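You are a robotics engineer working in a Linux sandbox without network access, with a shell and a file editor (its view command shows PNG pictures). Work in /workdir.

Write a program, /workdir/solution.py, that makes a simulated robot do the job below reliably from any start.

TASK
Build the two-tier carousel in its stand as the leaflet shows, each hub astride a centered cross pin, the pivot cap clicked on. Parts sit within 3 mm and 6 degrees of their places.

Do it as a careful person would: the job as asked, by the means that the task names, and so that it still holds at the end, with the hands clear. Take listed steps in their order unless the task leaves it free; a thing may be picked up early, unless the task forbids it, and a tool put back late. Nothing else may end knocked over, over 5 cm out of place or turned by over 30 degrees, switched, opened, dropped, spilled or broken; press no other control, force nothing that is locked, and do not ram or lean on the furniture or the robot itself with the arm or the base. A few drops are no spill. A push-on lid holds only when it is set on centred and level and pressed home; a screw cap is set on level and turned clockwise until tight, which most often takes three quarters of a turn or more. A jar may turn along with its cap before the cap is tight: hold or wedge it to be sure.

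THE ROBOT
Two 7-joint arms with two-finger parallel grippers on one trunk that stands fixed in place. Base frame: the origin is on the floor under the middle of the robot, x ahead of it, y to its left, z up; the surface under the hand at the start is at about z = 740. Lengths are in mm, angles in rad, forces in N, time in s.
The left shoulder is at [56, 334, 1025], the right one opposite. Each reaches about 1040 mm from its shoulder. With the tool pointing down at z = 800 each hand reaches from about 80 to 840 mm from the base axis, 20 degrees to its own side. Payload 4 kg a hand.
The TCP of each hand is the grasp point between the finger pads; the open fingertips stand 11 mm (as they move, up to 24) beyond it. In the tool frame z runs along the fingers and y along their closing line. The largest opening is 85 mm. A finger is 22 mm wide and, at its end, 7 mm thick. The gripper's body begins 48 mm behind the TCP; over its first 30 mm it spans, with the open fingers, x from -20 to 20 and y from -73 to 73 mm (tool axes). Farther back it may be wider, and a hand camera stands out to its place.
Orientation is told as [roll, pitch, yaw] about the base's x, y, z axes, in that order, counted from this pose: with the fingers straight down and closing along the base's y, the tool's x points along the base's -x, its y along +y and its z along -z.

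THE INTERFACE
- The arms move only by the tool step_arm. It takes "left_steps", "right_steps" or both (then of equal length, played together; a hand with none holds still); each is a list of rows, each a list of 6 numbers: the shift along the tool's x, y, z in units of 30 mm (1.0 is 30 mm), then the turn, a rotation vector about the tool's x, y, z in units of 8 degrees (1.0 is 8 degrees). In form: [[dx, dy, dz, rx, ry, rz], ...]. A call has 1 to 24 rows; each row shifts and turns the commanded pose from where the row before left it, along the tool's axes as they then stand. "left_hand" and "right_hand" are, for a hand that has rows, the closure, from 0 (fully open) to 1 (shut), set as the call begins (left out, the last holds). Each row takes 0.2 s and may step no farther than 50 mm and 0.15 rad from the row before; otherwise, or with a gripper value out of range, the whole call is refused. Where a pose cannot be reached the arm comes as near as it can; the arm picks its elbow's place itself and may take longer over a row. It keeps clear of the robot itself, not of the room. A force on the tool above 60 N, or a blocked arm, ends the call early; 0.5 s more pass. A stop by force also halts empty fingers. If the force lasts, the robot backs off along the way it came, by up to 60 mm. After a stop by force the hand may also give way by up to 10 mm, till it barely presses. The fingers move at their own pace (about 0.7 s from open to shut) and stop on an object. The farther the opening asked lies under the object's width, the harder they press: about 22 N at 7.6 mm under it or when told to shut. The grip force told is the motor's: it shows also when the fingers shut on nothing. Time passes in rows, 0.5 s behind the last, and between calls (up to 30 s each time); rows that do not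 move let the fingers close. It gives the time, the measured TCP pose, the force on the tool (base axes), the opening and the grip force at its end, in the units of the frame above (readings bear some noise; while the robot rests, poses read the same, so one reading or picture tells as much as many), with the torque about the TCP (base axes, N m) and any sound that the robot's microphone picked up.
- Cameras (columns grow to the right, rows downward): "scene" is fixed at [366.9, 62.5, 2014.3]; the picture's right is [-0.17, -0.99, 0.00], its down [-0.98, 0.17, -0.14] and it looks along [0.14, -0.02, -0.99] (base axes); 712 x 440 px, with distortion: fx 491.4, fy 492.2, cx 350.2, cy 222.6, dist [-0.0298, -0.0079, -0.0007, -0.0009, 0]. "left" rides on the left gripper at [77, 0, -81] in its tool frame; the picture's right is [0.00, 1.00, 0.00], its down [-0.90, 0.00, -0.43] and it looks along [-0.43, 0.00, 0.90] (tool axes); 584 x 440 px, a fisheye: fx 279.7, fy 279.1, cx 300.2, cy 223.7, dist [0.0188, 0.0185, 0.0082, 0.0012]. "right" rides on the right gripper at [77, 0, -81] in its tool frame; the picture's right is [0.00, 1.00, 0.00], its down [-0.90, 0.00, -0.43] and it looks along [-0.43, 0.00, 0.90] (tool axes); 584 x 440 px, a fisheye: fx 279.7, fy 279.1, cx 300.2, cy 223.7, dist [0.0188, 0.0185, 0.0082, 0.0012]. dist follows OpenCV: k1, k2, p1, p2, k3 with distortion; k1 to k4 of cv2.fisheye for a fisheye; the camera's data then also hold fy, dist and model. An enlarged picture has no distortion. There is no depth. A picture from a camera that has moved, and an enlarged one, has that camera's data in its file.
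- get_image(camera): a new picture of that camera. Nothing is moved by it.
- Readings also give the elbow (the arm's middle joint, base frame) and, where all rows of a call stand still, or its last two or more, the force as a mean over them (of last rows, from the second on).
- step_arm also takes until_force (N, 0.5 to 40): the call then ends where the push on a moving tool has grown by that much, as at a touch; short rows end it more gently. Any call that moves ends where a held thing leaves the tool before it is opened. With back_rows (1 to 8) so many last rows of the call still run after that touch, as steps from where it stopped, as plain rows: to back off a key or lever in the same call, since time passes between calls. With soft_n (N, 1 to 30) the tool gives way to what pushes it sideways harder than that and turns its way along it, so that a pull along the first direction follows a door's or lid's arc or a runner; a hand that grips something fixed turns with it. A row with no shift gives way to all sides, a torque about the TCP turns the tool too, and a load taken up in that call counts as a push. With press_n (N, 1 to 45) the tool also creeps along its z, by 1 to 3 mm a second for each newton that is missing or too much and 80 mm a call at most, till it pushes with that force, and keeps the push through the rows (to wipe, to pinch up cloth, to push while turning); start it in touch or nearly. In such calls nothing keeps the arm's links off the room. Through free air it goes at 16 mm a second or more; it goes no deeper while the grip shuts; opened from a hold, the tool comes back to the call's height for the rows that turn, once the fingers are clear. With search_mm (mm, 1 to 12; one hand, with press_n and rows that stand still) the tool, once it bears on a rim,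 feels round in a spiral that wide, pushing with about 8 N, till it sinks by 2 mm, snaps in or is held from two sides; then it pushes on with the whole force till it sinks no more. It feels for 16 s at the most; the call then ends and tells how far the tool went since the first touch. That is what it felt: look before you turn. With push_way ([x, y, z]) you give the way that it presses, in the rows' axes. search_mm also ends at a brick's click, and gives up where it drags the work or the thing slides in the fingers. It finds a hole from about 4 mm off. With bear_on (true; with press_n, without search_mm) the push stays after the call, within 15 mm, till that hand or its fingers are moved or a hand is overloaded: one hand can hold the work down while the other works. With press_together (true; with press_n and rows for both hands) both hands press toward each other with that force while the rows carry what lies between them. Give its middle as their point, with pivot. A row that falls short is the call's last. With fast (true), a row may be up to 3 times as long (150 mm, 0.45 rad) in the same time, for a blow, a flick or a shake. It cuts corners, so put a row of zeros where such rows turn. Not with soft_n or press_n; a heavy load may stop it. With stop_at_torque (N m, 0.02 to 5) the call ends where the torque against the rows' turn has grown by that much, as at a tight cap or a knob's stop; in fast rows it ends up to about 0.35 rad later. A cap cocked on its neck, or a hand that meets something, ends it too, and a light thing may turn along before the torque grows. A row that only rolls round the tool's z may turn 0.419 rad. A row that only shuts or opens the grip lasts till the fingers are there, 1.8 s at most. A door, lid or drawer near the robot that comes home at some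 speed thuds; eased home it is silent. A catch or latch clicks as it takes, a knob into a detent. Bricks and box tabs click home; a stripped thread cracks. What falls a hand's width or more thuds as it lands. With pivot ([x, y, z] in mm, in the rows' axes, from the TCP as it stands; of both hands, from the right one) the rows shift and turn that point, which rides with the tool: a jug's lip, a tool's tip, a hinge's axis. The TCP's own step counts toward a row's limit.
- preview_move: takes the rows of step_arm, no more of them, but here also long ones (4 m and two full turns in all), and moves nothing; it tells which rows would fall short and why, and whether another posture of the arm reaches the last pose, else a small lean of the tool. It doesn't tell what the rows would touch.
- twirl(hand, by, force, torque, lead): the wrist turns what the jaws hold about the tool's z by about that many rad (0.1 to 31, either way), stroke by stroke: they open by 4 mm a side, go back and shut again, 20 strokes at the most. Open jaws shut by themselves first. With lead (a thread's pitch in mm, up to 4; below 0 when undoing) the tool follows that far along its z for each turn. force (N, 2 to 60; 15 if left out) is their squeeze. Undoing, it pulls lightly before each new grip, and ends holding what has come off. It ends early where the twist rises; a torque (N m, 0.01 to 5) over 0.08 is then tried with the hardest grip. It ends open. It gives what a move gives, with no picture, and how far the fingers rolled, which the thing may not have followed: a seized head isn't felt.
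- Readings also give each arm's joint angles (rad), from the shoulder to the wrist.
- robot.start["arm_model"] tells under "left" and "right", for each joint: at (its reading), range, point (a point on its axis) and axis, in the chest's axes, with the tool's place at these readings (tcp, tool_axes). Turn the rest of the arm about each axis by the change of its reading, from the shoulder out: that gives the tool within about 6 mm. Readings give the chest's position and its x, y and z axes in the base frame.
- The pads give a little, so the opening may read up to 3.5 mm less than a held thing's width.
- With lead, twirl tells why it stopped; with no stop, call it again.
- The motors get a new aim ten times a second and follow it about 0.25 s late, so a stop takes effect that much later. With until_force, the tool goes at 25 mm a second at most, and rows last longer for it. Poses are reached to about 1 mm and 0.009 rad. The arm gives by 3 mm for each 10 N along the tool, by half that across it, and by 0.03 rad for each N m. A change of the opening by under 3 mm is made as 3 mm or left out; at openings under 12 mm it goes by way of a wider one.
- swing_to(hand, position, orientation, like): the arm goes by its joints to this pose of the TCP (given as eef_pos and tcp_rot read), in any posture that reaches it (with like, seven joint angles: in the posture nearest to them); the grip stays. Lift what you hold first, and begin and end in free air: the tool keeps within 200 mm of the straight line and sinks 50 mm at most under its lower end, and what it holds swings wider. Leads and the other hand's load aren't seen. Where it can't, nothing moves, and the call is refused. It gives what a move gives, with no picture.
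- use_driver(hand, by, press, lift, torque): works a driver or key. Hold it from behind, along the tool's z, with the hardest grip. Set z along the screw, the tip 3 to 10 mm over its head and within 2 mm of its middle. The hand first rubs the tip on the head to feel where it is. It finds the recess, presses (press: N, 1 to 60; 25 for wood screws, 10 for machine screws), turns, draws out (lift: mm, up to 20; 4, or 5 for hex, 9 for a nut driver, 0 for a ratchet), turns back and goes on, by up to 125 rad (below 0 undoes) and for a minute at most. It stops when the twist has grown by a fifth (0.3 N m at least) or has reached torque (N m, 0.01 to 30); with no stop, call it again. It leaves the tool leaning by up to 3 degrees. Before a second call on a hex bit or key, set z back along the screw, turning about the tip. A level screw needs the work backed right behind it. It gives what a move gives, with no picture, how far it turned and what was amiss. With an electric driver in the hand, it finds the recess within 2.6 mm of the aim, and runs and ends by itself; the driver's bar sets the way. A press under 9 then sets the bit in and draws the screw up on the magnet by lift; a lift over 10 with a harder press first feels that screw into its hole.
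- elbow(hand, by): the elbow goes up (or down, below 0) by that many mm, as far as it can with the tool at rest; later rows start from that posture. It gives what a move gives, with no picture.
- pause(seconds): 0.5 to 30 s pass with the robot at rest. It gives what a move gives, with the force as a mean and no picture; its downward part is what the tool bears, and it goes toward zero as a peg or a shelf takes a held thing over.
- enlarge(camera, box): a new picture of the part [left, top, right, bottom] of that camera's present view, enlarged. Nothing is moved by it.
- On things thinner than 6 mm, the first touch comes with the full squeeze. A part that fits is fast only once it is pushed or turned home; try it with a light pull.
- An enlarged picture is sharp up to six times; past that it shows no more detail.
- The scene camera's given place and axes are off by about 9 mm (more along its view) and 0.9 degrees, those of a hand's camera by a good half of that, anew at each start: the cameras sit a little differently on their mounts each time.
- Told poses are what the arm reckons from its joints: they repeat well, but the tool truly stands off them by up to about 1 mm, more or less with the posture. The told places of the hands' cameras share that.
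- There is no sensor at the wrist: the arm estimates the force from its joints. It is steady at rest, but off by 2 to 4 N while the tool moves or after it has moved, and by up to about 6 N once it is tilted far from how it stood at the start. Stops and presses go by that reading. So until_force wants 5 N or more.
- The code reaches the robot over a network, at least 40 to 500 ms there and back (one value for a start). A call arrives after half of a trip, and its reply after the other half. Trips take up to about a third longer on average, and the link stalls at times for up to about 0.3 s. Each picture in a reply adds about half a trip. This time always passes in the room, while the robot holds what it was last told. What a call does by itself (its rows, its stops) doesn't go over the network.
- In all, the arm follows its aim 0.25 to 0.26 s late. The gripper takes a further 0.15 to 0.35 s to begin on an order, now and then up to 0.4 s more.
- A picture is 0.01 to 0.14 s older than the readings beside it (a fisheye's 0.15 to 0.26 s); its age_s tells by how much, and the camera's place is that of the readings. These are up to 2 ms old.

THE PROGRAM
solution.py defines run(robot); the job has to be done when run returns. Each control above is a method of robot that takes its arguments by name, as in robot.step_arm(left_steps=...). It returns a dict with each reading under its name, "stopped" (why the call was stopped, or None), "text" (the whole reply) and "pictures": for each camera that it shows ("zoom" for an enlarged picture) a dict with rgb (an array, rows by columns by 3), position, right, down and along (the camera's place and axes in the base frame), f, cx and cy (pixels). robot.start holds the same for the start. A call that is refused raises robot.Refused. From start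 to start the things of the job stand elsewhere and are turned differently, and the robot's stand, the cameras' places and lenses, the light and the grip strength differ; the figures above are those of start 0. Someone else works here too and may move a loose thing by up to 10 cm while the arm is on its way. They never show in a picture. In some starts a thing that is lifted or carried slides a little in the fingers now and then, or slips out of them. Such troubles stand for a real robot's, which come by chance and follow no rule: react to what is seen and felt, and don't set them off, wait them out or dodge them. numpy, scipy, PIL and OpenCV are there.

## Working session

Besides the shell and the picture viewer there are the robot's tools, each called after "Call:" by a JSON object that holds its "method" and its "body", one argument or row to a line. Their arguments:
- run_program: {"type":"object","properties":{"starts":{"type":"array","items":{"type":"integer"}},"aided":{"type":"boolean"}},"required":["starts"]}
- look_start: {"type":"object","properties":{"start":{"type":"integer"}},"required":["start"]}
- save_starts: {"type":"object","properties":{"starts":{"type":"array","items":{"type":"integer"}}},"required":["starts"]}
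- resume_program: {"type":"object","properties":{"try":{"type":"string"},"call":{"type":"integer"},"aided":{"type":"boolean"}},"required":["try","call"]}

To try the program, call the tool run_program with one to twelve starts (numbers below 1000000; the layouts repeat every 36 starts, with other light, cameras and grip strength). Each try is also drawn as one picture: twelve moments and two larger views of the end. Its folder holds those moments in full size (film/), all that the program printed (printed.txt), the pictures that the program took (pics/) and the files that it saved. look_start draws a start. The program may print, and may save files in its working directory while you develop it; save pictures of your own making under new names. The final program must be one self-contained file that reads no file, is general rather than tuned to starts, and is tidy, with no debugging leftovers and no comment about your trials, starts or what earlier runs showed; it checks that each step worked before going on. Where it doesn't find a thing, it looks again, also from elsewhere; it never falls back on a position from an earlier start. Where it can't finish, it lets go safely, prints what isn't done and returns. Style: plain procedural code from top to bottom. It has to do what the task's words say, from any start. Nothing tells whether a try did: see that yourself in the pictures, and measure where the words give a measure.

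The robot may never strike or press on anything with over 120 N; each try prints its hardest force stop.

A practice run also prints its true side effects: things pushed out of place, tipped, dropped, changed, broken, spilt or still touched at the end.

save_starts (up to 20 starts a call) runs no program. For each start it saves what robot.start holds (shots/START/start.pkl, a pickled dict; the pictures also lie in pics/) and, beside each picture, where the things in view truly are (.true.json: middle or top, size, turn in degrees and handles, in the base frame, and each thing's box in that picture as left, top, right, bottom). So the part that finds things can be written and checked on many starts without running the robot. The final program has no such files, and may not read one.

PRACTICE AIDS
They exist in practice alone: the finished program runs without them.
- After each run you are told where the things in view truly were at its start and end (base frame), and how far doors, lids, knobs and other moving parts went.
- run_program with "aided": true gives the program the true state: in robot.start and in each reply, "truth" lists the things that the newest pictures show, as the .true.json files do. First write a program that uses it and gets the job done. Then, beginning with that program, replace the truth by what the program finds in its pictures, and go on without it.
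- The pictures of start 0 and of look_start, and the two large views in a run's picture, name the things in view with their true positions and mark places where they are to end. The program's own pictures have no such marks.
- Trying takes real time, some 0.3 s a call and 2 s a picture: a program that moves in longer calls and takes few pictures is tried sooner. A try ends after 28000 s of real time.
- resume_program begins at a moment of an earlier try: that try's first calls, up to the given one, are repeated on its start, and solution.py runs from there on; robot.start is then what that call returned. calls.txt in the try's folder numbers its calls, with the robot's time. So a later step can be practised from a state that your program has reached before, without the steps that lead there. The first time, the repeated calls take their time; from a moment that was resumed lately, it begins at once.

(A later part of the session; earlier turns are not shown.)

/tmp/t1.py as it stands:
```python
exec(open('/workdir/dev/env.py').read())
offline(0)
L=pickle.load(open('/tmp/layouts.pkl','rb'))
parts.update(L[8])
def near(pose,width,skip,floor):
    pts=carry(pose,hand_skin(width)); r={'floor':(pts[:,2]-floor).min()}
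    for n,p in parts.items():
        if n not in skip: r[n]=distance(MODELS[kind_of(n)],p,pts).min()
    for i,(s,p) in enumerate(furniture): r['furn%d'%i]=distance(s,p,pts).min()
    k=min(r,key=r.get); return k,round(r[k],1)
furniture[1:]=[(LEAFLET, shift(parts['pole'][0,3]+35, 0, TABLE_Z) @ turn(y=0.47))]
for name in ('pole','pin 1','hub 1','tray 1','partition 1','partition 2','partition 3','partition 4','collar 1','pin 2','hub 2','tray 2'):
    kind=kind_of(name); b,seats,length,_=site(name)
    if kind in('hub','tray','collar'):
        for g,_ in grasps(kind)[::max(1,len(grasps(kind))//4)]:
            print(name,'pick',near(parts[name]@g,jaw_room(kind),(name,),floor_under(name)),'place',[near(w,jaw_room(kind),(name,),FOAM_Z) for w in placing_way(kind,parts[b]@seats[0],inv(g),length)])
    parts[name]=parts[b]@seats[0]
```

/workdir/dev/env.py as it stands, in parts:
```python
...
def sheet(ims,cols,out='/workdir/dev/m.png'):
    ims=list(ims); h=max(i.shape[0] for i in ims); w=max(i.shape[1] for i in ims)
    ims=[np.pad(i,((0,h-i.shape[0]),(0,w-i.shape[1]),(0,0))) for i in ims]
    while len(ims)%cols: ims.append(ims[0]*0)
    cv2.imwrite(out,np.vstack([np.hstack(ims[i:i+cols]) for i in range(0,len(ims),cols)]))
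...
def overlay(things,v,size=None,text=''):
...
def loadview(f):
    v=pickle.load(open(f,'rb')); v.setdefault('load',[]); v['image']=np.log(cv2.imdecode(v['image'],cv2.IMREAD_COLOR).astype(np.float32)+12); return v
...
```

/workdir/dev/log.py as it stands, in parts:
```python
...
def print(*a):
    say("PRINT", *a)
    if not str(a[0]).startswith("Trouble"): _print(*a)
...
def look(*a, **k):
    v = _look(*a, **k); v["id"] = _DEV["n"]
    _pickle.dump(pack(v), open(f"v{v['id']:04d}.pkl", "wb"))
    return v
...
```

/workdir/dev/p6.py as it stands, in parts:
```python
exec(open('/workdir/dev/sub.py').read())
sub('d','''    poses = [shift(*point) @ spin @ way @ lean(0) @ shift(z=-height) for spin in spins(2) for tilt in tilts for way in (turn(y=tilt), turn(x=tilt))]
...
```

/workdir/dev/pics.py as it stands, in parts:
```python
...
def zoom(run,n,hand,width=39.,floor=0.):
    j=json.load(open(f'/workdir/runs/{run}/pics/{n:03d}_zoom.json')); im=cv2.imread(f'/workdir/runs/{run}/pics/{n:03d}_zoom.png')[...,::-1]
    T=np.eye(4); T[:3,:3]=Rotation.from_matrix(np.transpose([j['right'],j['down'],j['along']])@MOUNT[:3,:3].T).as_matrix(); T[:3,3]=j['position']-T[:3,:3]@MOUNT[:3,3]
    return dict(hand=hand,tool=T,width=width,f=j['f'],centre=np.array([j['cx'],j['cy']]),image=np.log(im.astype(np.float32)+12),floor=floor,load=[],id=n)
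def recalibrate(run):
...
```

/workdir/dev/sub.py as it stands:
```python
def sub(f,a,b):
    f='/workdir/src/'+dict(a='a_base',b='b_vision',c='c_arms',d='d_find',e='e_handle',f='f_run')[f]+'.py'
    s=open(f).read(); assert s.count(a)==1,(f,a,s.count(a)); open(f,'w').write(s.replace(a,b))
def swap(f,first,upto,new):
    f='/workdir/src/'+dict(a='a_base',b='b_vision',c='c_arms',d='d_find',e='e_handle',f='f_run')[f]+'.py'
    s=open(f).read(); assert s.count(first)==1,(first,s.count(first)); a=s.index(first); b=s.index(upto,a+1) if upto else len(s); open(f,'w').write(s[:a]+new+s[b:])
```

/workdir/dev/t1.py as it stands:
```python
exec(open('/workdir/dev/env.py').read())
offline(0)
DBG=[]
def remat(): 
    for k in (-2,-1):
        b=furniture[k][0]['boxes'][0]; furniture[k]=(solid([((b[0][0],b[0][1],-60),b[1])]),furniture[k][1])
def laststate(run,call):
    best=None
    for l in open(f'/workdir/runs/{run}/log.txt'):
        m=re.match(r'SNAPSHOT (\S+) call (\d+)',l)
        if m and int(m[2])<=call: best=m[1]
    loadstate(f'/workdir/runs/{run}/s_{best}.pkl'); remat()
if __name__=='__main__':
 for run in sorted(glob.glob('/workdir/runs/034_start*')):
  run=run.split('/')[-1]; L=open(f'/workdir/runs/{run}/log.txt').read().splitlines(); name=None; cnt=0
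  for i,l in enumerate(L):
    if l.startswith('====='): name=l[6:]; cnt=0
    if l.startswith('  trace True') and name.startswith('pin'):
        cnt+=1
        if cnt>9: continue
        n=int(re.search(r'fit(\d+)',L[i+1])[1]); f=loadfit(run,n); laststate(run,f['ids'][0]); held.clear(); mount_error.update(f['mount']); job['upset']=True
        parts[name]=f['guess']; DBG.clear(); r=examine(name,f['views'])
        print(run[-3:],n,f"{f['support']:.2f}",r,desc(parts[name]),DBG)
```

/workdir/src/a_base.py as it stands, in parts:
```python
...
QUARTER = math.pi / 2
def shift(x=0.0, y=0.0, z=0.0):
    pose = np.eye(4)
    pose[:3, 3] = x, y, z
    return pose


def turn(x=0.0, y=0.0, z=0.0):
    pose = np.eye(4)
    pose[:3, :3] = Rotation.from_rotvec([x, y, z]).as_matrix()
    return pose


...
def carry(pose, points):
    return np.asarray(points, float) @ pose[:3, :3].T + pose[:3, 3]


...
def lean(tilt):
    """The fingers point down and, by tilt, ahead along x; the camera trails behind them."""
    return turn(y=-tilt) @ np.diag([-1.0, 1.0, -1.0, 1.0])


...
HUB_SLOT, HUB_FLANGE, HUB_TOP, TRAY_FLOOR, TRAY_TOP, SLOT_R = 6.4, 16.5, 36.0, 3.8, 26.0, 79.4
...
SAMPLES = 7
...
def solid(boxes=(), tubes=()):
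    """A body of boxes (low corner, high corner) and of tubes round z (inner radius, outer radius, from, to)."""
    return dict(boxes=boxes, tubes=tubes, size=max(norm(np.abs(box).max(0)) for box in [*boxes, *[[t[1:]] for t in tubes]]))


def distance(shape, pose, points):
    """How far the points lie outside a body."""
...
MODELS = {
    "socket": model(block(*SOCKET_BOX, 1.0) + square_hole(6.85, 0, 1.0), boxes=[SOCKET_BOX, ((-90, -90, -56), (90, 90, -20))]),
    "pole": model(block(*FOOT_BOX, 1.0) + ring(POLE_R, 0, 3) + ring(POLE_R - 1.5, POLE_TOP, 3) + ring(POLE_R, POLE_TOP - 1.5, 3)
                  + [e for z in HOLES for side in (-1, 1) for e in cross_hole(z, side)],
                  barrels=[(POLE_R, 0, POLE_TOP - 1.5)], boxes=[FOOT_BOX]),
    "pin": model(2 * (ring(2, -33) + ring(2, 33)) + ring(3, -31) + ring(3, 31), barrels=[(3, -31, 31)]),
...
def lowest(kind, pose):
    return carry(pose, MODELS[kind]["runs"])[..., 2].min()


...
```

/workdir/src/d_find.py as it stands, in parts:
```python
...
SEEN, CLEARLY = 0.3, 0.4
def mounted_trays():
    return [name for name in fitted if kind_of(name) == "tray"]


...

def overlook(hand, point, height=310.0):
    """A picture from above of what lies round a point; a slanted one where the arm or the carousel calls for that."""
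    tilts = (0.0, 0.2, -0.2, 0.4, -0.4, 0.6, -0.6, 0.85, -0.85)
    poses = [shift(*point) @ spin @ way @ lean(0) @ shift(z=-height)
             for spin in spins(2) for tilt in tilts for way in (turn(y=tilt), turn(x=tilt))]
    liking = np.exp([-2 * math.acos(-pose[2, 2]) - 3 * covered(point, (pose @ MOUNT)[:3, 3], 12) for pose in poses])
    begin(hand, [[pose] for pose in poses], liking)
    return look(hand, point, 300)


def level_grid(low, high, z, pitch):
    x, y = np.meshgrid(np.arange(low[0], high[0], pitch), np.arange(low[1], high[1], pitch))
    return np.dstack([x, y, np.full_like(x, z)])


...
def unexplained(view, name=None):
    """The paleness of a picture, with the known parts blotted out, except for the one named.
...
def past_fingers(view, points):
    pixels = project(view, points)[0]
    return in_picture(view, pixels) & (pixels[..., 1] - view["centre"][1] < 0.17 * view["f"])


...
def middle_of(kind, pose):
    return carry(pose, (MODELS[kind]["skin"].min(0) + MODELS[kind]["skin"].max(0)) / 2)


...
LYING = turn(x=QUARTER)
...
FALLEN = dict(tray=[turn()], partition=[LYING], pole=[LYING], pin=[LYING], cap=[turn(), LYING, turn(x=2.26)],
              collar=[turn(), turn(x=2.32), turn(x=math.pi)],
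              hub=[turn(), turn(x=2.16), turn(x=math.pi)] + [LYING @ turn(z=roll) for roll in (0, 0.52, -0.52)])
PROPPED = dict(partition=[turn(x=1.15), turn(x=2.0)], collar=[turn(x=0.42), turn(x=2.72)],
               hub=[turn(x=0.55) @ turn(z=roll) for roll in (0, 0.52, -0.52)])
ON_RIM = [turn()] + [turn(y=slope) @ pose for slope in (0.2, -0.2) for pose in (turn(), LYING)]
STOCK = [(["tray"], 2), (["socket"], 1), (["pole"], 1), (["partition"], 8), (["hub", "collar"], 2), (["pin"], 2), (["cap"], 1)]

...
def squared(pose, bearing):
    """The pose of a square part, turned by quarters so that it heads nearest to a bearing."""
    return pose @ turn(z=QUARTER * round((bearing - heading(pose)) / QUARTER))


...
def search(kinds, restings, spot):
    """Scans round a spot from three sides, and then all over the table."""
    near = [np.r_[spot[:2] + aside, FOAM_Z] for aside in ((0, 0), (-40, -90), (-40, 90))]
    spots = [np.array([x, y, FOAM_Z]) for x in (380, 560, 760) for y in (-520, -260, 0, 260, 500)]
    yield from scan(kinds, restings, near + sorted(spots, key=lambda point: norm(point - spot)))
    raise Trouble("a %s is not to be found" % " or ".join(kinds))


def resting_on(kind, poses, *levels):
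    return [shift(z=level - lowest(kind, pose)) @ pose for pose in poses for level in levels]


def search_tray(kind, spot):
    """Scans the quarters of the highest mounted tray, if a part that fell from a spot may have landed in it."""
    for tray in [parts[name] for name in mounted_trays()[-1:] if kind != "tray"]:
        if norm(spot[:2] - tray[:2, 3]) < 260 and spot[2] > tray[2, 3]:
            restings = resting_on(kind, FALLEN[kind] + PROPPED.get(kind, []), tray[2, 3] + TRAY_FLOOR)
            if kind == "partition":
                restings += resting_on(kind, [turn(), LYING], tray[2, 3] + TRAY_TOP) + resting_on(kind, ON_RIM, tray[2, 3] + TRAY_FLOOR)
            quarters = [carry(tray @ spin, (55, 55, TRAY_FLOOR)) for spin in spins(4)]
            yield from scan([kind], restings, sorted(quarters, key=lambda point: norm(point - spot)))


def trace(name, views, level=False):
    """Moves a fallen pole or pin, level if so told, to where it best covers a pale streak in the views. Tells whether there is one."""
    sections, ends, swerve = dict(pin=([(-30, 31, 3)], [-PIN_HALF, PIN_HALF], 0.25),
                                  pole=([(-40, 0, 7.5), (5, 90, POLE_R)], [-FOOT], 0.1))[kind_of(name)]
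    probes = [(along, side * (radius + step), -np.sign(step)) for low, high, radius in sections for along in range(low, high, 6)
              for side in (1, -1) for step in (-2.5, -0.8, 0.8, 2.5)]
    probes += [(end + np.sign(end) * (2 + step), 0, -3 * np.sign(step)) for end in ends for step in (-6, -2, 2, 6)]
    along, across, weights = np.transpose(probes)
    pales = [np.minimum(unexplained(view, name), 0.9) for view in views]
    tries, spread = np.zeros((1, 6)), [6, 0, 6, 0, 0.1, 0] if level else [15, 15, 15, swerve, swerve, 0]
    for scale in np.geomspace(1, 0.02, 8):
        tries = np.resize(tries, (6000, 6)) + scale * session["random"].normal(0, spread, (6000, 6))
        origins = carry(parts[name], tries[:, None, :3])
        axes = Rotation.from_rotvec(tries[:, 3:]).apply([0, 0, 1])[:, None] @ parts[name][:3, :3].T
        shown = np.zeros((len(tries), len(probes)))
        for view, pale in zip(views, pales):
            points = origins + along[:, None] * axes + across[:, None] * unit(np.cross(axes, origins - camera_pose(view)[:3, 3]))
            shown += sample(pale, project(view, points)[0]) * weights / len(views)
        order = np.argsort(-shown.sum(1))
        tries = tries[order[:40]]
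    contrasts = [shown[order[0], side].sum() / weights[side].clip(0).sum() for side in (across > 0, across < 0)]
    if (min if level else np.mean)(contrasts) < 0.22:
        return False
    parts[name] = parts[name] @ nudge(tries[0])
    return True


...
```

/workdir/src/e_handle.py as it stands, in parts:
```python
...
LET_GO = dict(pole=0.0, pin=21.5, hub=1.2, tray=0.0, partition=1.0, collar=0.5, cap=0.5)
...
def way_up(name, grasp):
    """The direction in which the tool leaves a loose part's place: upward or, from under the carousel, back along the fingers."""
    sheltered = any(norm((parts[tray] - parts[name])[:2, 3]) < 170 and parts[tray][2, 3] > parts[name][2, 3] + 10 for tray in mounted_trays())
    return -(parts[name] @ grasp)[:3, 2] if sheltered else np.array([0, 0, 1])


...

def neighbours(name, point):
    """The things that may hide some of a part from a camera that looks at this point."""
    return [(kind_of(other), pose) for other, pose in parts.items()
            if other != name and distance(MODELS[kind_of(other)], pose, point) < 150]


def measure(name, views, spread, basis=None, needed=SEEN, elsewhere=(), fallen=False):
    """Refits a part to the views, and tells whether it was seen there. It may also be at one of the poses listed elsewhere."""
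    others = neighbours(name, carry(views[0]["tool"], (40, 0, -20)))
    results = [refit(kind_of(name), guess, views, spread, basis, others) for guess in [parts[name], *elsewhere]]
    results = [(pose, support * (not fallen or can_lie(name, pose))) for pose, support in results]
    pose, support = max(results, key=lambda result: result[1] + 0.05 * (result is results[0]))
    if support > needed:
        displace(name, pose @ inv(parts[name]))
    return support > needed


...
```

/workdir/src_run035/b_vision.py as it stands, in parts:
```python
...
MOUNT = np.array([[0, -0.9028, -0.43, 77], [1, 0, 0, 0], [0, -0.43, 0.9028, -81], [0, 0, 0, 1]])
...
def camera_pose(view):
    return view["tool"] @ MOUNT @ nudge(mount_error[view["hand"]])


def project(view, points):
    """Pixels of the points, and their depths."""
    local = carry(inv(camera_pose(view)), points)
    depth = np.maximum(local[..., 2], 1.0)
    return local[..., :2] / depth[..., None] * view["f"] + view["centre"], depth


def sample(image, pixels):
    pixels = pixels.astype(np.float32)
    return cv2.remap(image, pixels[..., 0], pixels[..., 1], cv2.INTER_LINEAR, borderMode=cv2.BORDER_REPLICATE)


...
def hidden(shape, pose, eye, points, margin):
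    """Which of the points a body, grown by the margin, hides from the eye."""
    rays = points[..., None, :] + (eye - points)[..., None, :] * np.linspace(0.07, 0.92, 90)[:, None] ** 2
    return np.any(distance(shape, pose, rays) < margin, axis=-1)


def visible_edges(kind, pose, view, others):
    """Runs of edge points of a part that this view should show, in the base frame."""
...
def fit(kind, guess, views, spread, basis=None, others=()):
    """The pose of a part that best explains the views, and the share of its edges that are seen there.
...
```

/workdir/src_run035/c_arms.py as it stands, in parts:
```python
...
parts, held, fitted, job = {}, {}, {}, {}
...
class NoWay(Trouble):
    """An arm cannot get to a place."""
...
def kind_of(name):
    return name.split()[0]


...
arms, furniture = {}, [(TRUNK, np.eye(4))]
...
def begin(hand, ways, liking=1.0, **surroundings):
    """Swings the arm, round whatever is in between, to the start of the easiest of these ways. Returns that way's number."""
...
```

```bash
cd /workdir
cat > dev/t9.py <<'EOF'
exec(open('/workdir/dev/pics.py').read())
__name__='x'; exec(open('/workdir/dev/t1.py').read())
enlarged=lambda view,point,radius: view
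def trial(kind,v,ims,tag):
    global look_down
    calls=[]
    def look_down(p):
        if calls: raise NoWay()
        calls.append(p); return v
    t=time.time(); seen=next(search_tray(kind,parts['pole'][:3,3]+(0,0,300)))
    print(tag,kind,round(time.time()-t,1),'s',[(np.round(f[kind][0][:3,3]).tolist(),round(math.degrees(math.acos(f[kind][0][2,2]))),round(f[kind][1],2)) for f in seen[:5]])
    ims.append(overlay([(kind,f[kind][0],[]) for f in seen[:1]],v,480,tag))
    ims.append(cv2.resize(cv2.cvtColor(np.uint8(np.clip(unexplained(v),0,1)*255)[::-1,::-1],cv2.COLOR_GRAY2BGR),(480,480)))
ims=[]
for run,name,line in (('034_start113','collar 1',1226),('034_start118','collar 1',847),('034_start121','collar 1',831),('034_start121','pin 2',1138),('034_start118','cap',2218)):
    L=open(f'/workdir/runs/{run}/log.txt').read().splitlines()
    n0=int(re.search(r'#(\d+)',L[line])[1]); laststate(run,n0+1); held.clear(); parts.pop(name,None); job['upset']=True
    tray=parts[mounted_trays()[-1]]
    for f in sorted(glob.glob(f'/workdir/runs/{run}/v*.pkl')):
        if int(f[-8:-4])<=n0: continue
        v=loadview(f)
        if v['f']<400 and v['tool'][2,2]<-0.9 and past_fingers(v,carry(tray,[(100,0,0),(-100,0,0),(0,100,0),(0,-100,0)])).all(): break
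    trial(kind_of(name),v,ims,run[-3:]+' '+f[-8:-4])
run='035_start31'; recalibrate(run); v=zoom(run,638,'left',21.)
parts.clear(); fitted.clear(); del furniture[1:]
tray=max((fit('tray',shift(421,-78,847)@turn(z=a),[v],[3,3,1,.01,.01,.05]) for a in np.arange(0,1.57,.1)),key=lambda r:r[1])[0]
parts.update({'tray 1':tray,'pole':shift(421,-78,796),'socket':shift(421,-78,796),'partition 1':squared(tray,-QUARTER)@shift(SLOT_R,0,28.8)}); fitted.update({'tray 1':'pole'})
trial('partition',v,ims,'31')
sheet(ims,4)
EOF
python3 dev/t9.py
```

```text
Traceback (most recent call last):
  File "/workdir/dev/t9.py", line 23, in <module>
    trial(kind_of(name),v,ims,run[-3:]+' '+f[-8:-4])
    ~~~~~^^^^^^^^^^^^^^^^^^^^^^^^^^^^^^^^^^^^^^^^^^^
  File "/workdir/dev/t9.py", line 10, in trial
    t=time.time(); seen=next(search_tray(kind,parts['pole'][:3,3]+(0,0,300)))
                        ~~~~^^^^^^^^^^^^^^^^^^^^^^^^^^^^^^^^^^^^^^^^^^^^^^^^^
  File "/workdir/src/d_find.py", line 344, in search_tray
    yield from scan([kind], restings, sorted(quarters, key=lambda point: norm(point - spot)))
  File "/workdir/src/d_find.py", line 320, in scan
    seen = [fits for resting in restings for fits in sightings(kinds, resting, views, point - 260, point + 260, 2)]
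                                                     ~~~~~~~~~^^^^^^^^^^^^^^^^^^^^^^^^^^^^^^^^^^^^^^^^^^^^^^^^^^^^
  File "/workdir/src/d_find.py", line 185, in sightings
    pose = max((fit(kind, guess, closer or near[:1], spread, middle) for guess in guesses), key=lambda result: result[1])[0]
           ~~~^^^^^^^^^^^^^^^^^^^^^^^^^^^^^^^^^^^^^^^^^^^^^^^^^^^^^^^^^^^^^^^^^^^^^^^^^^^^^^^^^^^^^^^^^^^^^^^^^^^^^^^^^^^
  File "/workdir/src/d_find.py", line 185, in <genexpr>
    pose = max((fit(kind, guess, closer or near[:1], spread, middle) for guess in guesses), key=lambda result: result[1])[0]
                ~~~^^^^^^^^^^^^^^^^^^^^^^^^^^^^^^^^^^^^^^^^^^^^^^^^^
  File "/workdir/src/b_vision.py", line 117, in fit
    found = [(view, visible_edges(kind, here @ local, view, others)) for view in views]
                    ~~~~~~~~~~~~~^^^^^^^^^^^^^^^^^^^^^^^^^^^^^^^^^^
  File "/workdir/src/b_vision.py", line 69, in visible_edges
    runs = np.concatenate([runs, [edge[0] for edge in line((x, y, bottom), (x, y, top))]])
                                                      ~~~~^^^^^^^^^^^^^^^^^^^^^^^^^^^^^
TypeError: 'int' object is not callable
```

View /workdir/dev/m.png

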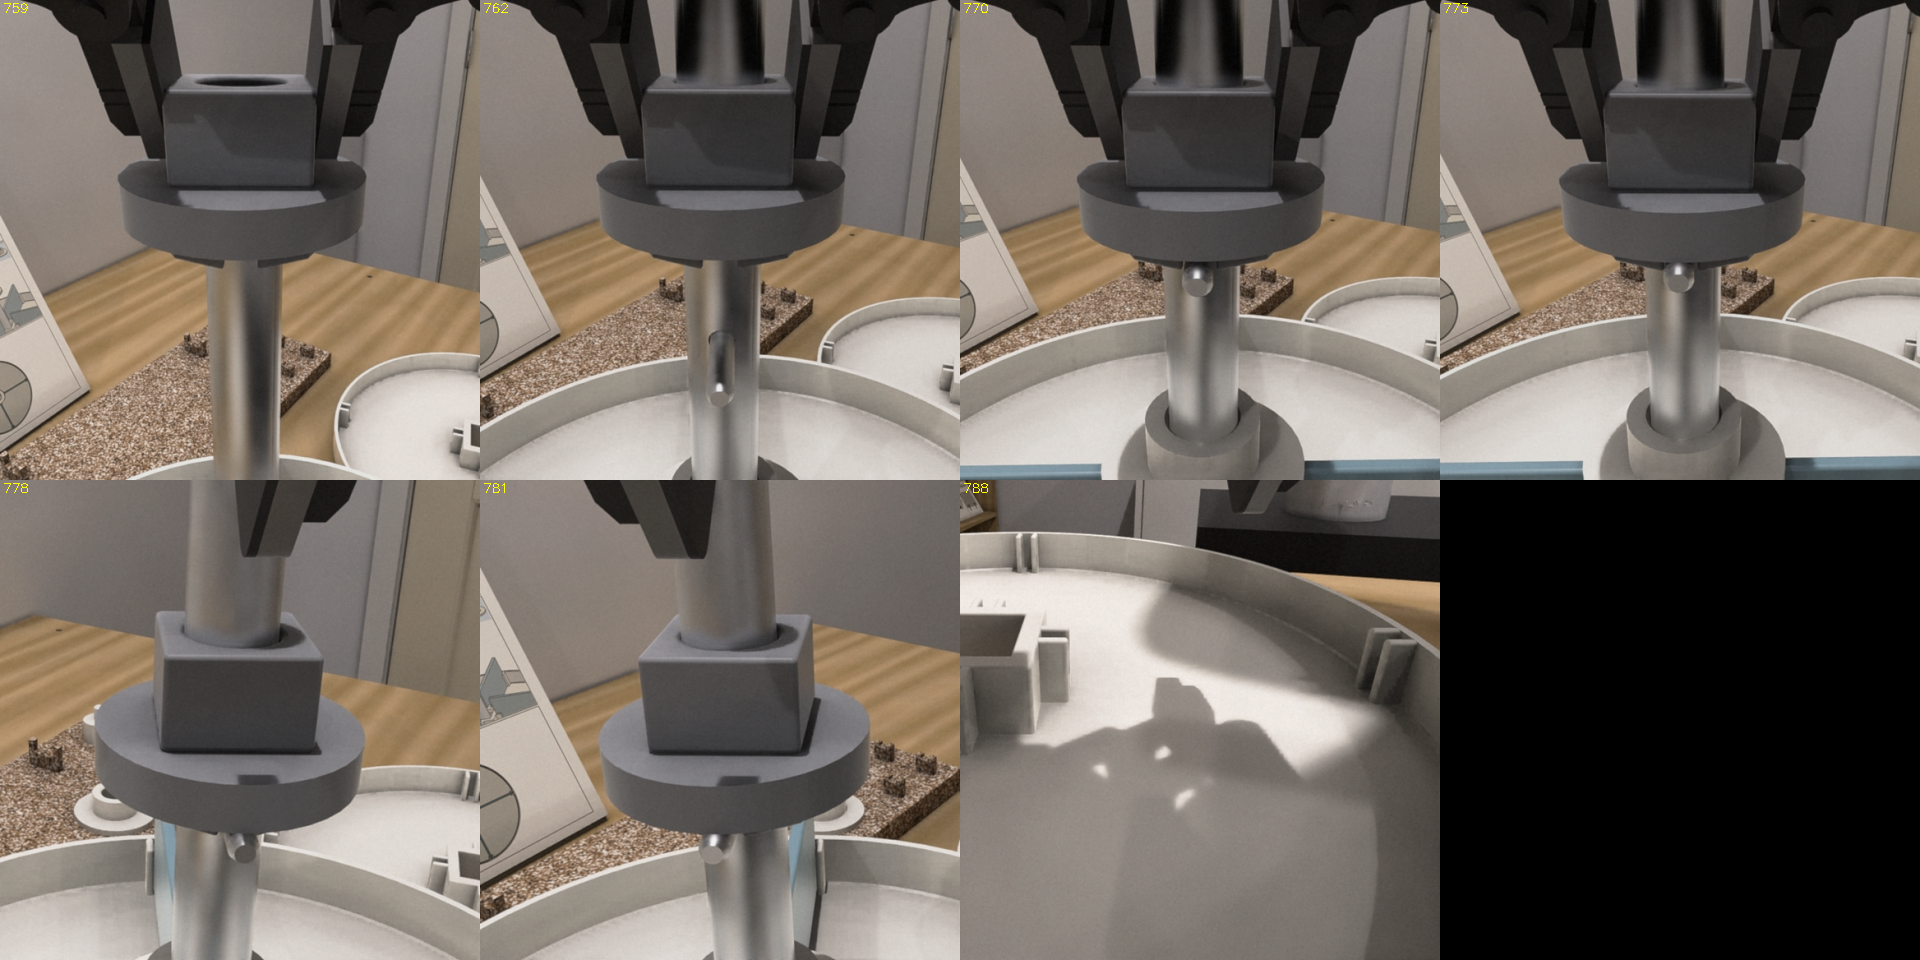

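```bash
cd /workdir && sed -i 's/run,name,line in/run,name,ln in/; s/L\[line\]/L[ln]/' dev/t9.py && python3 dev/t9.py
```

```text
113 1742 collar 23.4 s [([372.0, 32.0, 850.0], 1, 0.56), ([374.0, 27.0, 862.0], 25, 0.43), ([379.0, 25.0, 875.0], 132, 0.41), ([562.0, 212.0, 876.0], 151, np.float32(0.35)), ([471.0, -43.0, 875.0], 135, 0.32)]
118 0717 collar 13.5 s [([495.0, 47.0, 873.0], 133, 0.37), ([466.0, 48.0, 872.0], 155, 0.31), ([600.0, 17.0, 874.0], 130, 0.3)]
121 1119 collar 24.4 s [([542.0, -149.0, 867.0], 178, np.float32(0.61)), ([552.0, -149.0, 851.0], 1, np.float32(0.56)), ([542.0, -155.0, 863.0], 20, 0.44), ([538.0, -154.0, 873.0], 157, 0.43), ([541.0, -151.0, 875.0], 133, 0.4)]
121 1119 pin 0.5 s [([514.0, -255.0, 854.0], 86, 0.41), ([587.0, 20.0, 855.0], 88, 0.31)]
118 2429 cap 6.6 s [([457.0, -207.0, 863.0], 91, 0.4), ([433.0, -88.0, 863.0], 89, 0.39), ([506.0, 27.0, 870.0], 130, 0.35), ([461.0, 32.0, 874.0], 130, 0.34), ([418.0, -12.0, 849.0], 0, 0.34)]
31 partition 9.1 s [([447.0, -8.0, 875.0], 5, 0.59), ([448.0, 6.0, 897.0], 1, 0.43), ([445.0, 17.0, 886.0], 13, 0.39), ([294.0, 98.0, 886.0], 11, 0.38), ([445.0, -48.0, 886.0], 12, 0.37)]
```

View /workdir/dev/m.png

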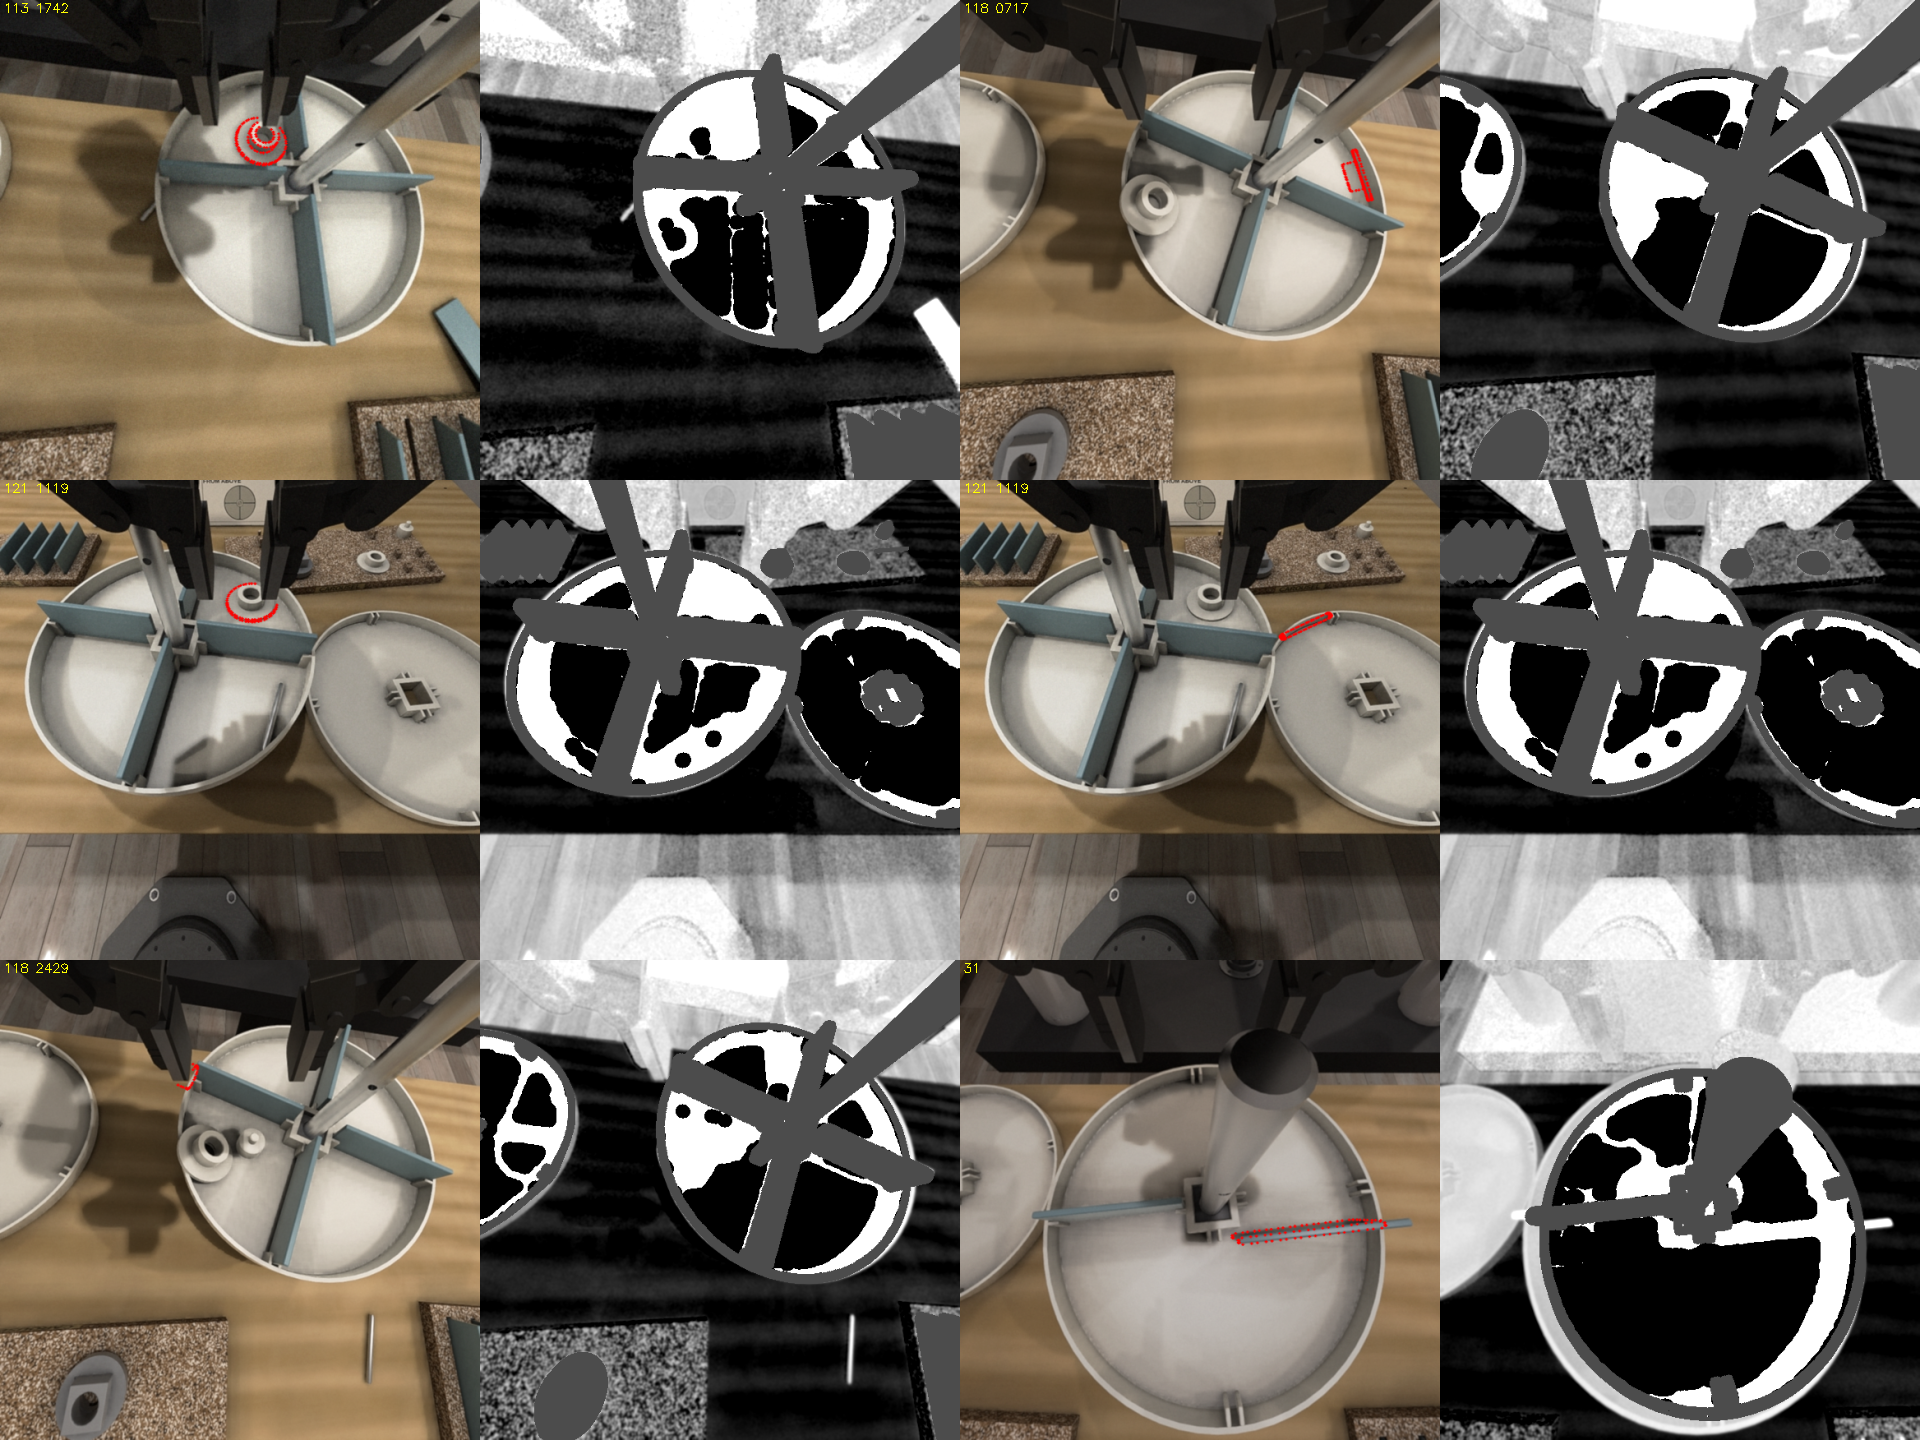

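```bash
cd /workdir && python3 - <<'EOF'
import glob,re
for f in sorted(glob.glob('runs/*/log.txt')):
    L=open(f).read().splitlines()
    for i,l in enumerate(L):
        if 'SLIP in' in l:
            fn=[x for x in L[:i] if x.startswith('>>')]
            k=max([j for j in range(i) if 'SNAPSHOT' in L[j] and '_held' in L[j]] or [0])
            prev=[x for x in L[max(0,i-30):i] if x.startswith('  #') and ' t' in x[:10]]
            print(f[5:-8],fn[-1][3:] if fn else '', '|',l.split(' rpy')[0][2:].replace('slipped out of the fingers',''),'| prev',prev[-1].split(' F[')[0][2:90] if prev else '')
EOF
grep -h slipped runs/035*/printed.txt; for r in 26 27 28; do cat runs/035_start$r/printed.txt; done
```

```text
026_start37 present right | #229 t349 SLIP in swing_to the hub 1  [ 703.69 -232.42  867.48] | prev #228 t346 step_ r n4  p[683.1, -247.1, 881.6]
026_start40 hover tray 1 | #288 t407 SLIP in step_arm the tray 1  [493.67 318.94 820.12] | prev #287 t405 step_ l n7 {'until_force': 15} p[494.8, 315.2, 792.5]
027_start37 present left | #464 t655 SLIP in swing_to the tray 1  [ 408.14  197.89 1061.72] | prev #463 t652 step_ l n4  p[423.6, 310.5, 847.0]
027_start37 enter left 22.2 | #570 t794 SLIP in step_arm the partition 1  [521.87  24.02 909.59] | prev #567 t790 step_ l n3  p[509.7, 57.6, 949.5]
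027_start40 present left | #288 t409 SLIP in swing_to the tray 1  [ 527.22  196.32 1020.17] | prev #287 t407 swing l n0  p[495.6, 314.3, 978.2]
027_start40 present right | #1074 t1430 SLIP in swing_to the cap  [ 834.52 -411.83 1046.37] | prev #1073 t1428 step_ r n4  p[825.3, -541.0, 867.5]
027_start44 hover hub 1 | #249 t413 SLIP in step_arm the hub 1  [ 605.82 -324.46  783.27] | prev #248 t411 step_ r n1 {'right_hand': 0.7647058823529411} p[598.8, -324.6, 801.7]
027_start44 hover partition 4 | #557 t898 SLIP in step_arm the partition 4  [618.47 177.03 841.8 ] | prev #556 t897 step_ l n7 {'until_force': 15} p[617.7, 177.0, 828.1]
027_start50 present right | #1049 t1381 SLIP in swing_to the cap  [ 758.74 -239.3   916.85] | prev #1048 t1379 step_ r n4  p[770.3, -374.6, 867.7]
027_start53 hover partition 1 | #391 t621 SLIP in step_arm the partition 1  [666.43 335.85 848.3 ] | prev #390 t620 step_ l n7 {'until_force': 15} p[662.3, 336.1, 827.1]
027_start53 present right | #1212 t1849 SLIP in swing_to the cap  [ 662.95 -290.69 1003.79] | prev #1211 t1846 step_ r n4  p[700.6, -510.8, 866.3]
027_start54 hover partition 1 | #348 t521 SLIP in step_arm the partition 1  [714.43 285.04 796.59] | prev #347 t519 step_ l n1 {'left_hand': 1.0} p[714.7, 285.7, 800.1]
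027_start54 hover hub 2 | #685 t1008 SLIP in step_arm the hub 2  [ 684.78 -391.39  784.89] | prev #684 t1006 step_ r n1 {'right_hand': 0.7647058823529411} p[685.0, -383.4, 801.9]
027_start54 hover partition 6 | #867 t1253 SLIP in step_arm the partition 6  [713.17 106.16 795.19] | prev #866 t1251 step_ l n1 {'left_hand': 1.0} p[713.9, 105.9, 802.5]
032_start42 hover hub 1 | #520 t662 SLIP in swing_to the hub 1  [757.25 -92.22 839.95] | prev #519 t660 step_ r n4  p[757.2, -99.4, 882.6]
033_start79 present left | #398 t596 SLIP in swing_to the partition 2  [ 624.54 -220.18 1073.43] | prev #397 t593 step_ l n4  p[729.8, 250.6, 880.1]
033_start79 hover partition 2 | #476 t711 SLIP in step_arm the partition 2  [ 693.92 -300.63  788.72] | prev #475 t709 step_ r n1 {'right_hand': 0.5294117647058824} p[663.0, -280.6, 780.8]
033_start79 hover partition 2 | #666 t973 SLIP in step_arm the partition 2  [ 698.42 -298.17  770.5 ] | prev #665 t972 step_ r n1 {'right_hand': 0.5294117647058824} p[670.4, -278.6, 784.0]
033_start82 hover hub 1 | #451 t753 SLIP in step_arm the hub 1  [ 770.79 -199.81  833.01] | prev #450 t752 step_ r n7 {'until_force': 15} p[764.9, -200.4, 826.1]
033_start82 present right | #475 t789 SLIP in swing_to the hub 1  [ 831.86  -88.71 1034.88] | prev #473 t787 swing r n0  p[806.6, -117.3, 1011.0]
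033_start87 present right | #168 t301 SLIP in swing_to the pin 1  [647.28  69.41 992.85] | prev #167 t297 step_ r n4  p[629.5, -381.3, 870.5]
034_start108 present right | #193 t275 SLIP in swing_to the pin 1  [484.1  -85.76 953.05] | prev #192 t273 swing r n0  p[558.2, -161.0, 1056.0]
034_start111 present right | #896 t1073 SLIP in swing_to the pin 2  [ 623.57 -168.8   821.74] | prev #895 t1072 step_ r n4  p[623.2, -196.7, 847.1]
Trouble: the partition 3 slipped out of the fingers.
Trouble: the pin 1 slipped out of the fingers.
Trouble: the partition 1 slipped out of the fingers.
Trouble: the pin 2 slipped out of the fingers.
Trouble: the pin 1 slipped out of the fingers.
Trouble: the hub 1 slipped out of the fingers.
Trouble: the partition 2 slipped out of the fingers.
Trouble: the partition 3 slipped out of the fingers.
The carousel is built.
Trouble: the pin 1 slipped out of the fingers.
The carousel is built.
Trouble: the partition 1 slipped out of the fingers.
Trouble: the pin 2 slipped out of the fingers.
The carousel is built.
```

```bash
cd /workdir && cp src_run035/d_find.py src/d_find.py && cat > /tmp/e2.py <<'EOF'
exec(open('/workdir/dev/sub.py').read())
swap('d','def overlook(','def level_grid','''def mounted_trays(above=0.0):
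    return [name for name in fitted if kind_of(name) == "tray" and parts[name][2, 3] > above]


def overlook(hand, point, height=310.0):
    """A picture from above of what lies round a point; a slanted one where the arm or the carousel calls for that."""
    tilts = (0.0, 0.2, -0.2, 0.4, -0.4, 0.6, -0.6, 0.85, -0.85)
    poses = [shift(*point) @ spin @ way @ lean(0) @ shift(z=-height)
             for spin in spins(2) for tilt in tilts for way in (turn(y=tilt), turn(x=tilt))]
    covers = [parts[name] for name in mounted_trays(point[2])]
    covered = [any(hidden(solid(tubes=[(0, 141, 0, 54)]), cover, (pose @ MOUNT)[:3, 3], point, 12) for cover in covers) for pose in poses]
    begin(hand, [[pose] for pose in poses], np.exp([-2 * math.acos(-pose[2, 2]) - 3 * blind for pose, blind in zip(poses, covered)]))
    return look(hand, point, 300)


''')
sub('d','''def trace(''','''def resting_on(kind, poses, *levels):
    return [shift(z=level - lowest(kind, pose)) @ pose for pose in poses for level in levels]


def neighbours(name, point):
    """The things that may hide some of a part from a camera that looks at this point."""
    return [(kind_of(other), pose) for other, pose in parts.items()
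            if other != name and distance(MODELS[kind_of(other)], pose, point) < 150]


def strange_edges(view, grid):
    """For eight directions: how clearly an edge that belongs to no known part runs that way by each of the grid's points."""
    unknown, scale = np.ones(view["image"].shape[:2], np.float32), view["f"] / np.median(project(view, grid)[1])
    for name, pose in parts.items():
        runs = visible_edges(kind_of(name), pose, view, [])
        cv2.polylines(unknown, np.int32(np.round(project(view, runs)[0])), False, 0, math.ceil(4 * scale))
    pixels = project(view, grid)[0]
    down, right = np.gradient(cv2.GaussianBlur(sample(view["image"], pixels), (0, 0), 0.9), axis=(0, 1))
    slopes = [norm(down * math.cos(angle) - right * math.sin(angle), axis=-1) for angle in np.arange(8) * math.pi / 8]
    clear = [np.clip((slopes[k] - 2 * slopes[k - 4]) / 0.04, 0, 1) * sample(unknown, pixels) for k in range(8)]
    return [cv2.GaussianBlur(cv2.dilate(layer, np.ones((3, 3))), (0, 0), 1.2) for layer in clear]


def best_match(kind, resting, view, point):
    """The share of a part's edges that a view can show on strange edges when it rests so round a point, and its pose there."""
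    middle, eye, reach, border = middle_of(kind, resting), camera_pose(view)[:3, 3], 85, 80
    grid = level_grid(point - reach - border, point + reach + border, middle[2] + 0.3 * (middle[2] - lowest(kind, resting)), 1.0)
    layers, best = strange_edges(view, grid), (0.0, resting)
    step = 2 * math.pi if kind in ("collar", "cap") and abs(resting[2, 2]) > 0.99 else 3.5 / MODELS[kind]["size"]
    for yaw in np.arange(0, math.pi if kind in ("pin", "partition") else 2 * math.pi, step):
        pose = shift(*point[:2]) @ turn(z=yaw) @ shift(*-middle[:2]) @ resting
        runs = visible_edges(kind, pose, dict(view, tool=view["tool"]), []) - eye
        runs = eye[:2] - point[:2] + border + runs[..., :2] * (grid[0, 0, 2] - eye[2]) / runs[..., 2:]
        ways = np.round(np.arctan2(*(runs[:, -1] - runs[:, 0]).T[::-1]) * 8 / math.pi).astype(int) % 8
        corners = np.clip(np.round(runs[:, SAMPLES // 2]), 0, 2 * border).astype(int)
        score = sum((layers[way][y:y + 2 * reach, x:x + 2 * reach] for way, (x, y) in zip(ways, corners)), np.zeros((2 * reach,) * 2))
        y, x = np.unravel_index(score.argmax(), score.shape)
        best = max(best, (score[y, x] / (len(runs) + 8), shift(x - reach, y - reach) @ pose), key=lambda match: match[0])
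    return best


def search_tray(kind, spot):
    """Looks into the quarters of the highest mounted tray, if a part that fell from a spot may have landed in it.

    Since the tray is as pale as the parts, they are found by their edges. For each picture it yields the sightings, clearest first.
    """
    trays = [parts[name] for name in mounted_trays()[-1:] if kind != "tray" and norm(spot[:2] - parts[name][:2, 3]) < 260]
    quarters = [carry(tray @ spin, (55, 55, TRAY_FLOOR)) for tray in trays for spin in spins(4) if spot[2] > tray[2, 3]]
    for point in sorted(quarters, key=lambda point: norm(point - spot)):
        restings = resting_on(kind, FALLEN[kind] + PROPPED.get(kind, []) + (kind == "partition") * ON_RIM, point[2])
        restings += resting_on(kind, (kind == "partition") * [turn(), LYING], point[2] + TRAY_TOP - TRAY_FLOOR)
        with suppress(NoWay):
            view = look_down(point, 230)
            matches = [best_match(kind, resting, view, point) for resting in restings]
            fits = [fit(kind, pose, [enlarged(view, point, 140)], [2, 2, 2, 0.05, 0.05, 0.05], shift(*middle_of(kind, pose)),
                        neighbours(None, point)) for share, pose in matches if share > SEEN]
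            yield sorted([{kind: result} for result in fits if result[1] > SEEN], key=clearness, reverse=True)


def trace(''')
swap('e','def neighbours','def measure(','')
sub('d','''STOCK = [''','''ON_RIM = [turn()] + [turn(y=slope) @ pose for slope in (0.2, -0.2) for pose in (turn(), LYING)]
STOCK = [''')
sub('e','''    sheltered = any(norm((parts[tray] - parts[name])[:2, 3]) < 170 and parts[tray][2, 3] > parts[name][2, 3] + 10 for tray in mounted_trays())
''','''    sheltered = mounted_trays(parts[name][2, 3] + 10) and norm(parts[name][:2, 3] - parts["pole"][:2, 3]) < 170
''')
EOF
python3 /tmp/e2.py && cat > dev/t9.py <<'EOF'
exec(open('/workdir/dev/pics.py').read())
__name__='x'; exec(open('/workdir/dev/t1.py').read())
enlarged=lambda view,point,radius: view
_bm=best_match; BM=[]
def best_match(*a):
    r=_bm(*a); BM.append(r); return r
def trial(kind,v,ims,tag):
    global look_down
    look_down=lambda p,h: v
    t=time.time(); allseen=[]; BM.clear()
    for seen in search_tray(kind,parts['pole'][:3,3]+(0,0,300)):
        print(tag,kind,round(time.time()-t,1),'s',np.round([b[0] for b in BM],2),[(np.round(f[kind][0][:3,3]).astype(int).tolist(),round(math.degrees(math.acos(f[kind][0][2,2]))),round(f[kind][1],2)) for f in seen[:3]]); BM.clear(); allseen+=seen
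    ims.append(overlay([(kind,f[kind][0],[]) for f in sorted(allseen,key=clearness)[::-1][:1]],v,584,tag))
if 1:
 ims=[]
 for run,name,ln in (('034_start113','collar 1',1226),('034_start118','collar 1',847),('034_start121','collar 1',831),('034_start121','pin 2',1138),('034_start118','cap',2218)):
    L=open(f'/workdir/runs/{run}/log.txt').read().splitlines()
    n0=int(re.search(r'#(\d+)',L[ln])[1]); laststate(run,n0+1); held.clear(); parts.pop(name,None); job['upset']=True
    tray=parts[mounted_trays()[-1]]
    for f in sorted(glob.glob(f'/workdir/runs/{run}/v*.pkl')):
        if int(f[-8:-4])<=n0: continue
        v=loadview(f)
        if v['f']<400 and v['tool'][2,2]<-0.9 and past_fingers(v,carry(tray,[(100,0,0),(-100,0,0),(0,100,0),(0,-100,0)])).all(): break
    trial(kind_of(name),v,ims,run[-3:]+' '+f[-8:-4])
 run='035_start31'; recalibrate(run); v=zoom(run,638,'left',21.)
 parts.clear(); fitted.clear(); del furniture[1:]
 tray=max((fit('tray',shift(421,-78,847)@turn(z=a),[v],[3,3,1,.01,.01,.05]) for a in np.arange(0,1.57,.1)),key=lambda r:r[1])[0]
 parts.update({'tray 1':tray,'pole':shift(421,-78,796),'socket':shift(421,-78,796),'partition 1':squared(tray,-QUARTER)@shift(SLOT_R,0,28.8)}); fitted.update({'tray 1':'pole'})
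 trial('partition',v,ims,'31')
 sheet(ims,3)
EOF
python3 dev/t9.py
```

```text
113 1742 collar 1.0 s [0.29 0.46 0.36 0.37 0.46] [([558, 191, 876], 128, 0.48)]
113 1742 collar 2.0 s [0.65 0.7  0.45 0.67 0.58] [([372, 32, 850], 1, 0.55), ([293, 122, 876], 134, 0.46), ([374, 31, 861], 26, 0.34)]
113 1742 collar 3.1 s [0.41 0.51 0.48 0.45 0.51] []
113 1742 collar 4.0 s [0.62 0.63 0.51 0.64 0.58] [([372, 32, 850], 1, 0.5), ([374, 27, 861], 24, 0.38)]
118 0717 collar 1.0 s [0.48 0.57 0.47 0.49 0.6 ] []
118 0717 collar 2.4 s [0.64 0.61 0.48 0.71 0.57] [([539, -187, 862], 24, 0.57), ([539, -185, 873], 156, 0.39)]
118 0717 collar 3.5 s [0.4  0.69 0.4  0.44 0.5 ] [([473, 41, 874], 136, 0.36)]
118 0717 collar 4.7 s [0.27 0.46 0.35 0.31 0.38] []
121 1119 collar 1.2 s [0.3  0.46 0.34 0.37 0.44] []
121 1119 collar 2.2 s [0.48 0.65 0.46 0.52 0.56] []
121 1119 collar 3.7 s [0.43 0.63 0.46 0.47 0.53] [([387, -133, 873], 131, 0.35)]
121 1119 collar 4.9 s [0.82 0.72 0.73 0.76 0.69] [([542, -149, 867], 178, 0.63), ([554, -148, 849], 1, 0.6), ([567, -216, 877], 133, 0.53)]
121 1119 pin 0.3 s [0.55] [([520, -94, 854], 90, 0.36)]
121 1119 pin 0.5 s [0.68] [([634, 36, 854], 90, 0.42)]
121 1119 pin 0.8 s [0.64] []
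121 1119 pin 1.0 s [0.77] []
118 2429 cap 0.6 s [0.45 0.73 0.62] []
118 2429 cap 1.3 s [0.77 0.68 0.73] [([526, -142, 850], 1, 0.55)]
118 2429 cap 1.9 s [0.44 0.59 0.67] [([445, 54, 871], 131, 0.4)]
118 2429 cap 2.6 s [0.32 0.65 0.43] []
31 partition 2.4 s [0.53 0.51 0.61 0.58 0.6  0.58 0.59 0.48 0.6  0.52] [([306, -190, 862], 114, 0.37), ([301, -206, 865], 89, 0.36), ([289, -108, 898], 2, 0.34)]
31 partition 4.3 s [0.58 0.52 0.54 0.63 0.59 0.54 0.62 0.58 0.64 0.55] [([418, -10, 864], 90, 0.48), ([393, 30, 876], 2, 0.34), ([392, 16, 898], 0, 0.34)]
31 partition 6.4 s [0.53 0.54 0.46 0.6  0.63 0.53 0.6  0.54 0.63 0.51] [([450, -47, 897], 1, 0.38), ([450, -46, 886], 10, 0.34)]
31 partition 8.4 s [0.52 0.61 0.49 0.77 0.77 0.51 0.75 0.54 0.77 0.55] [([546, 53, 885], 12, 0.42), ([474, -31, 864], 90, 0.37), ([541, 67, 862], 66, 0.31)]
```

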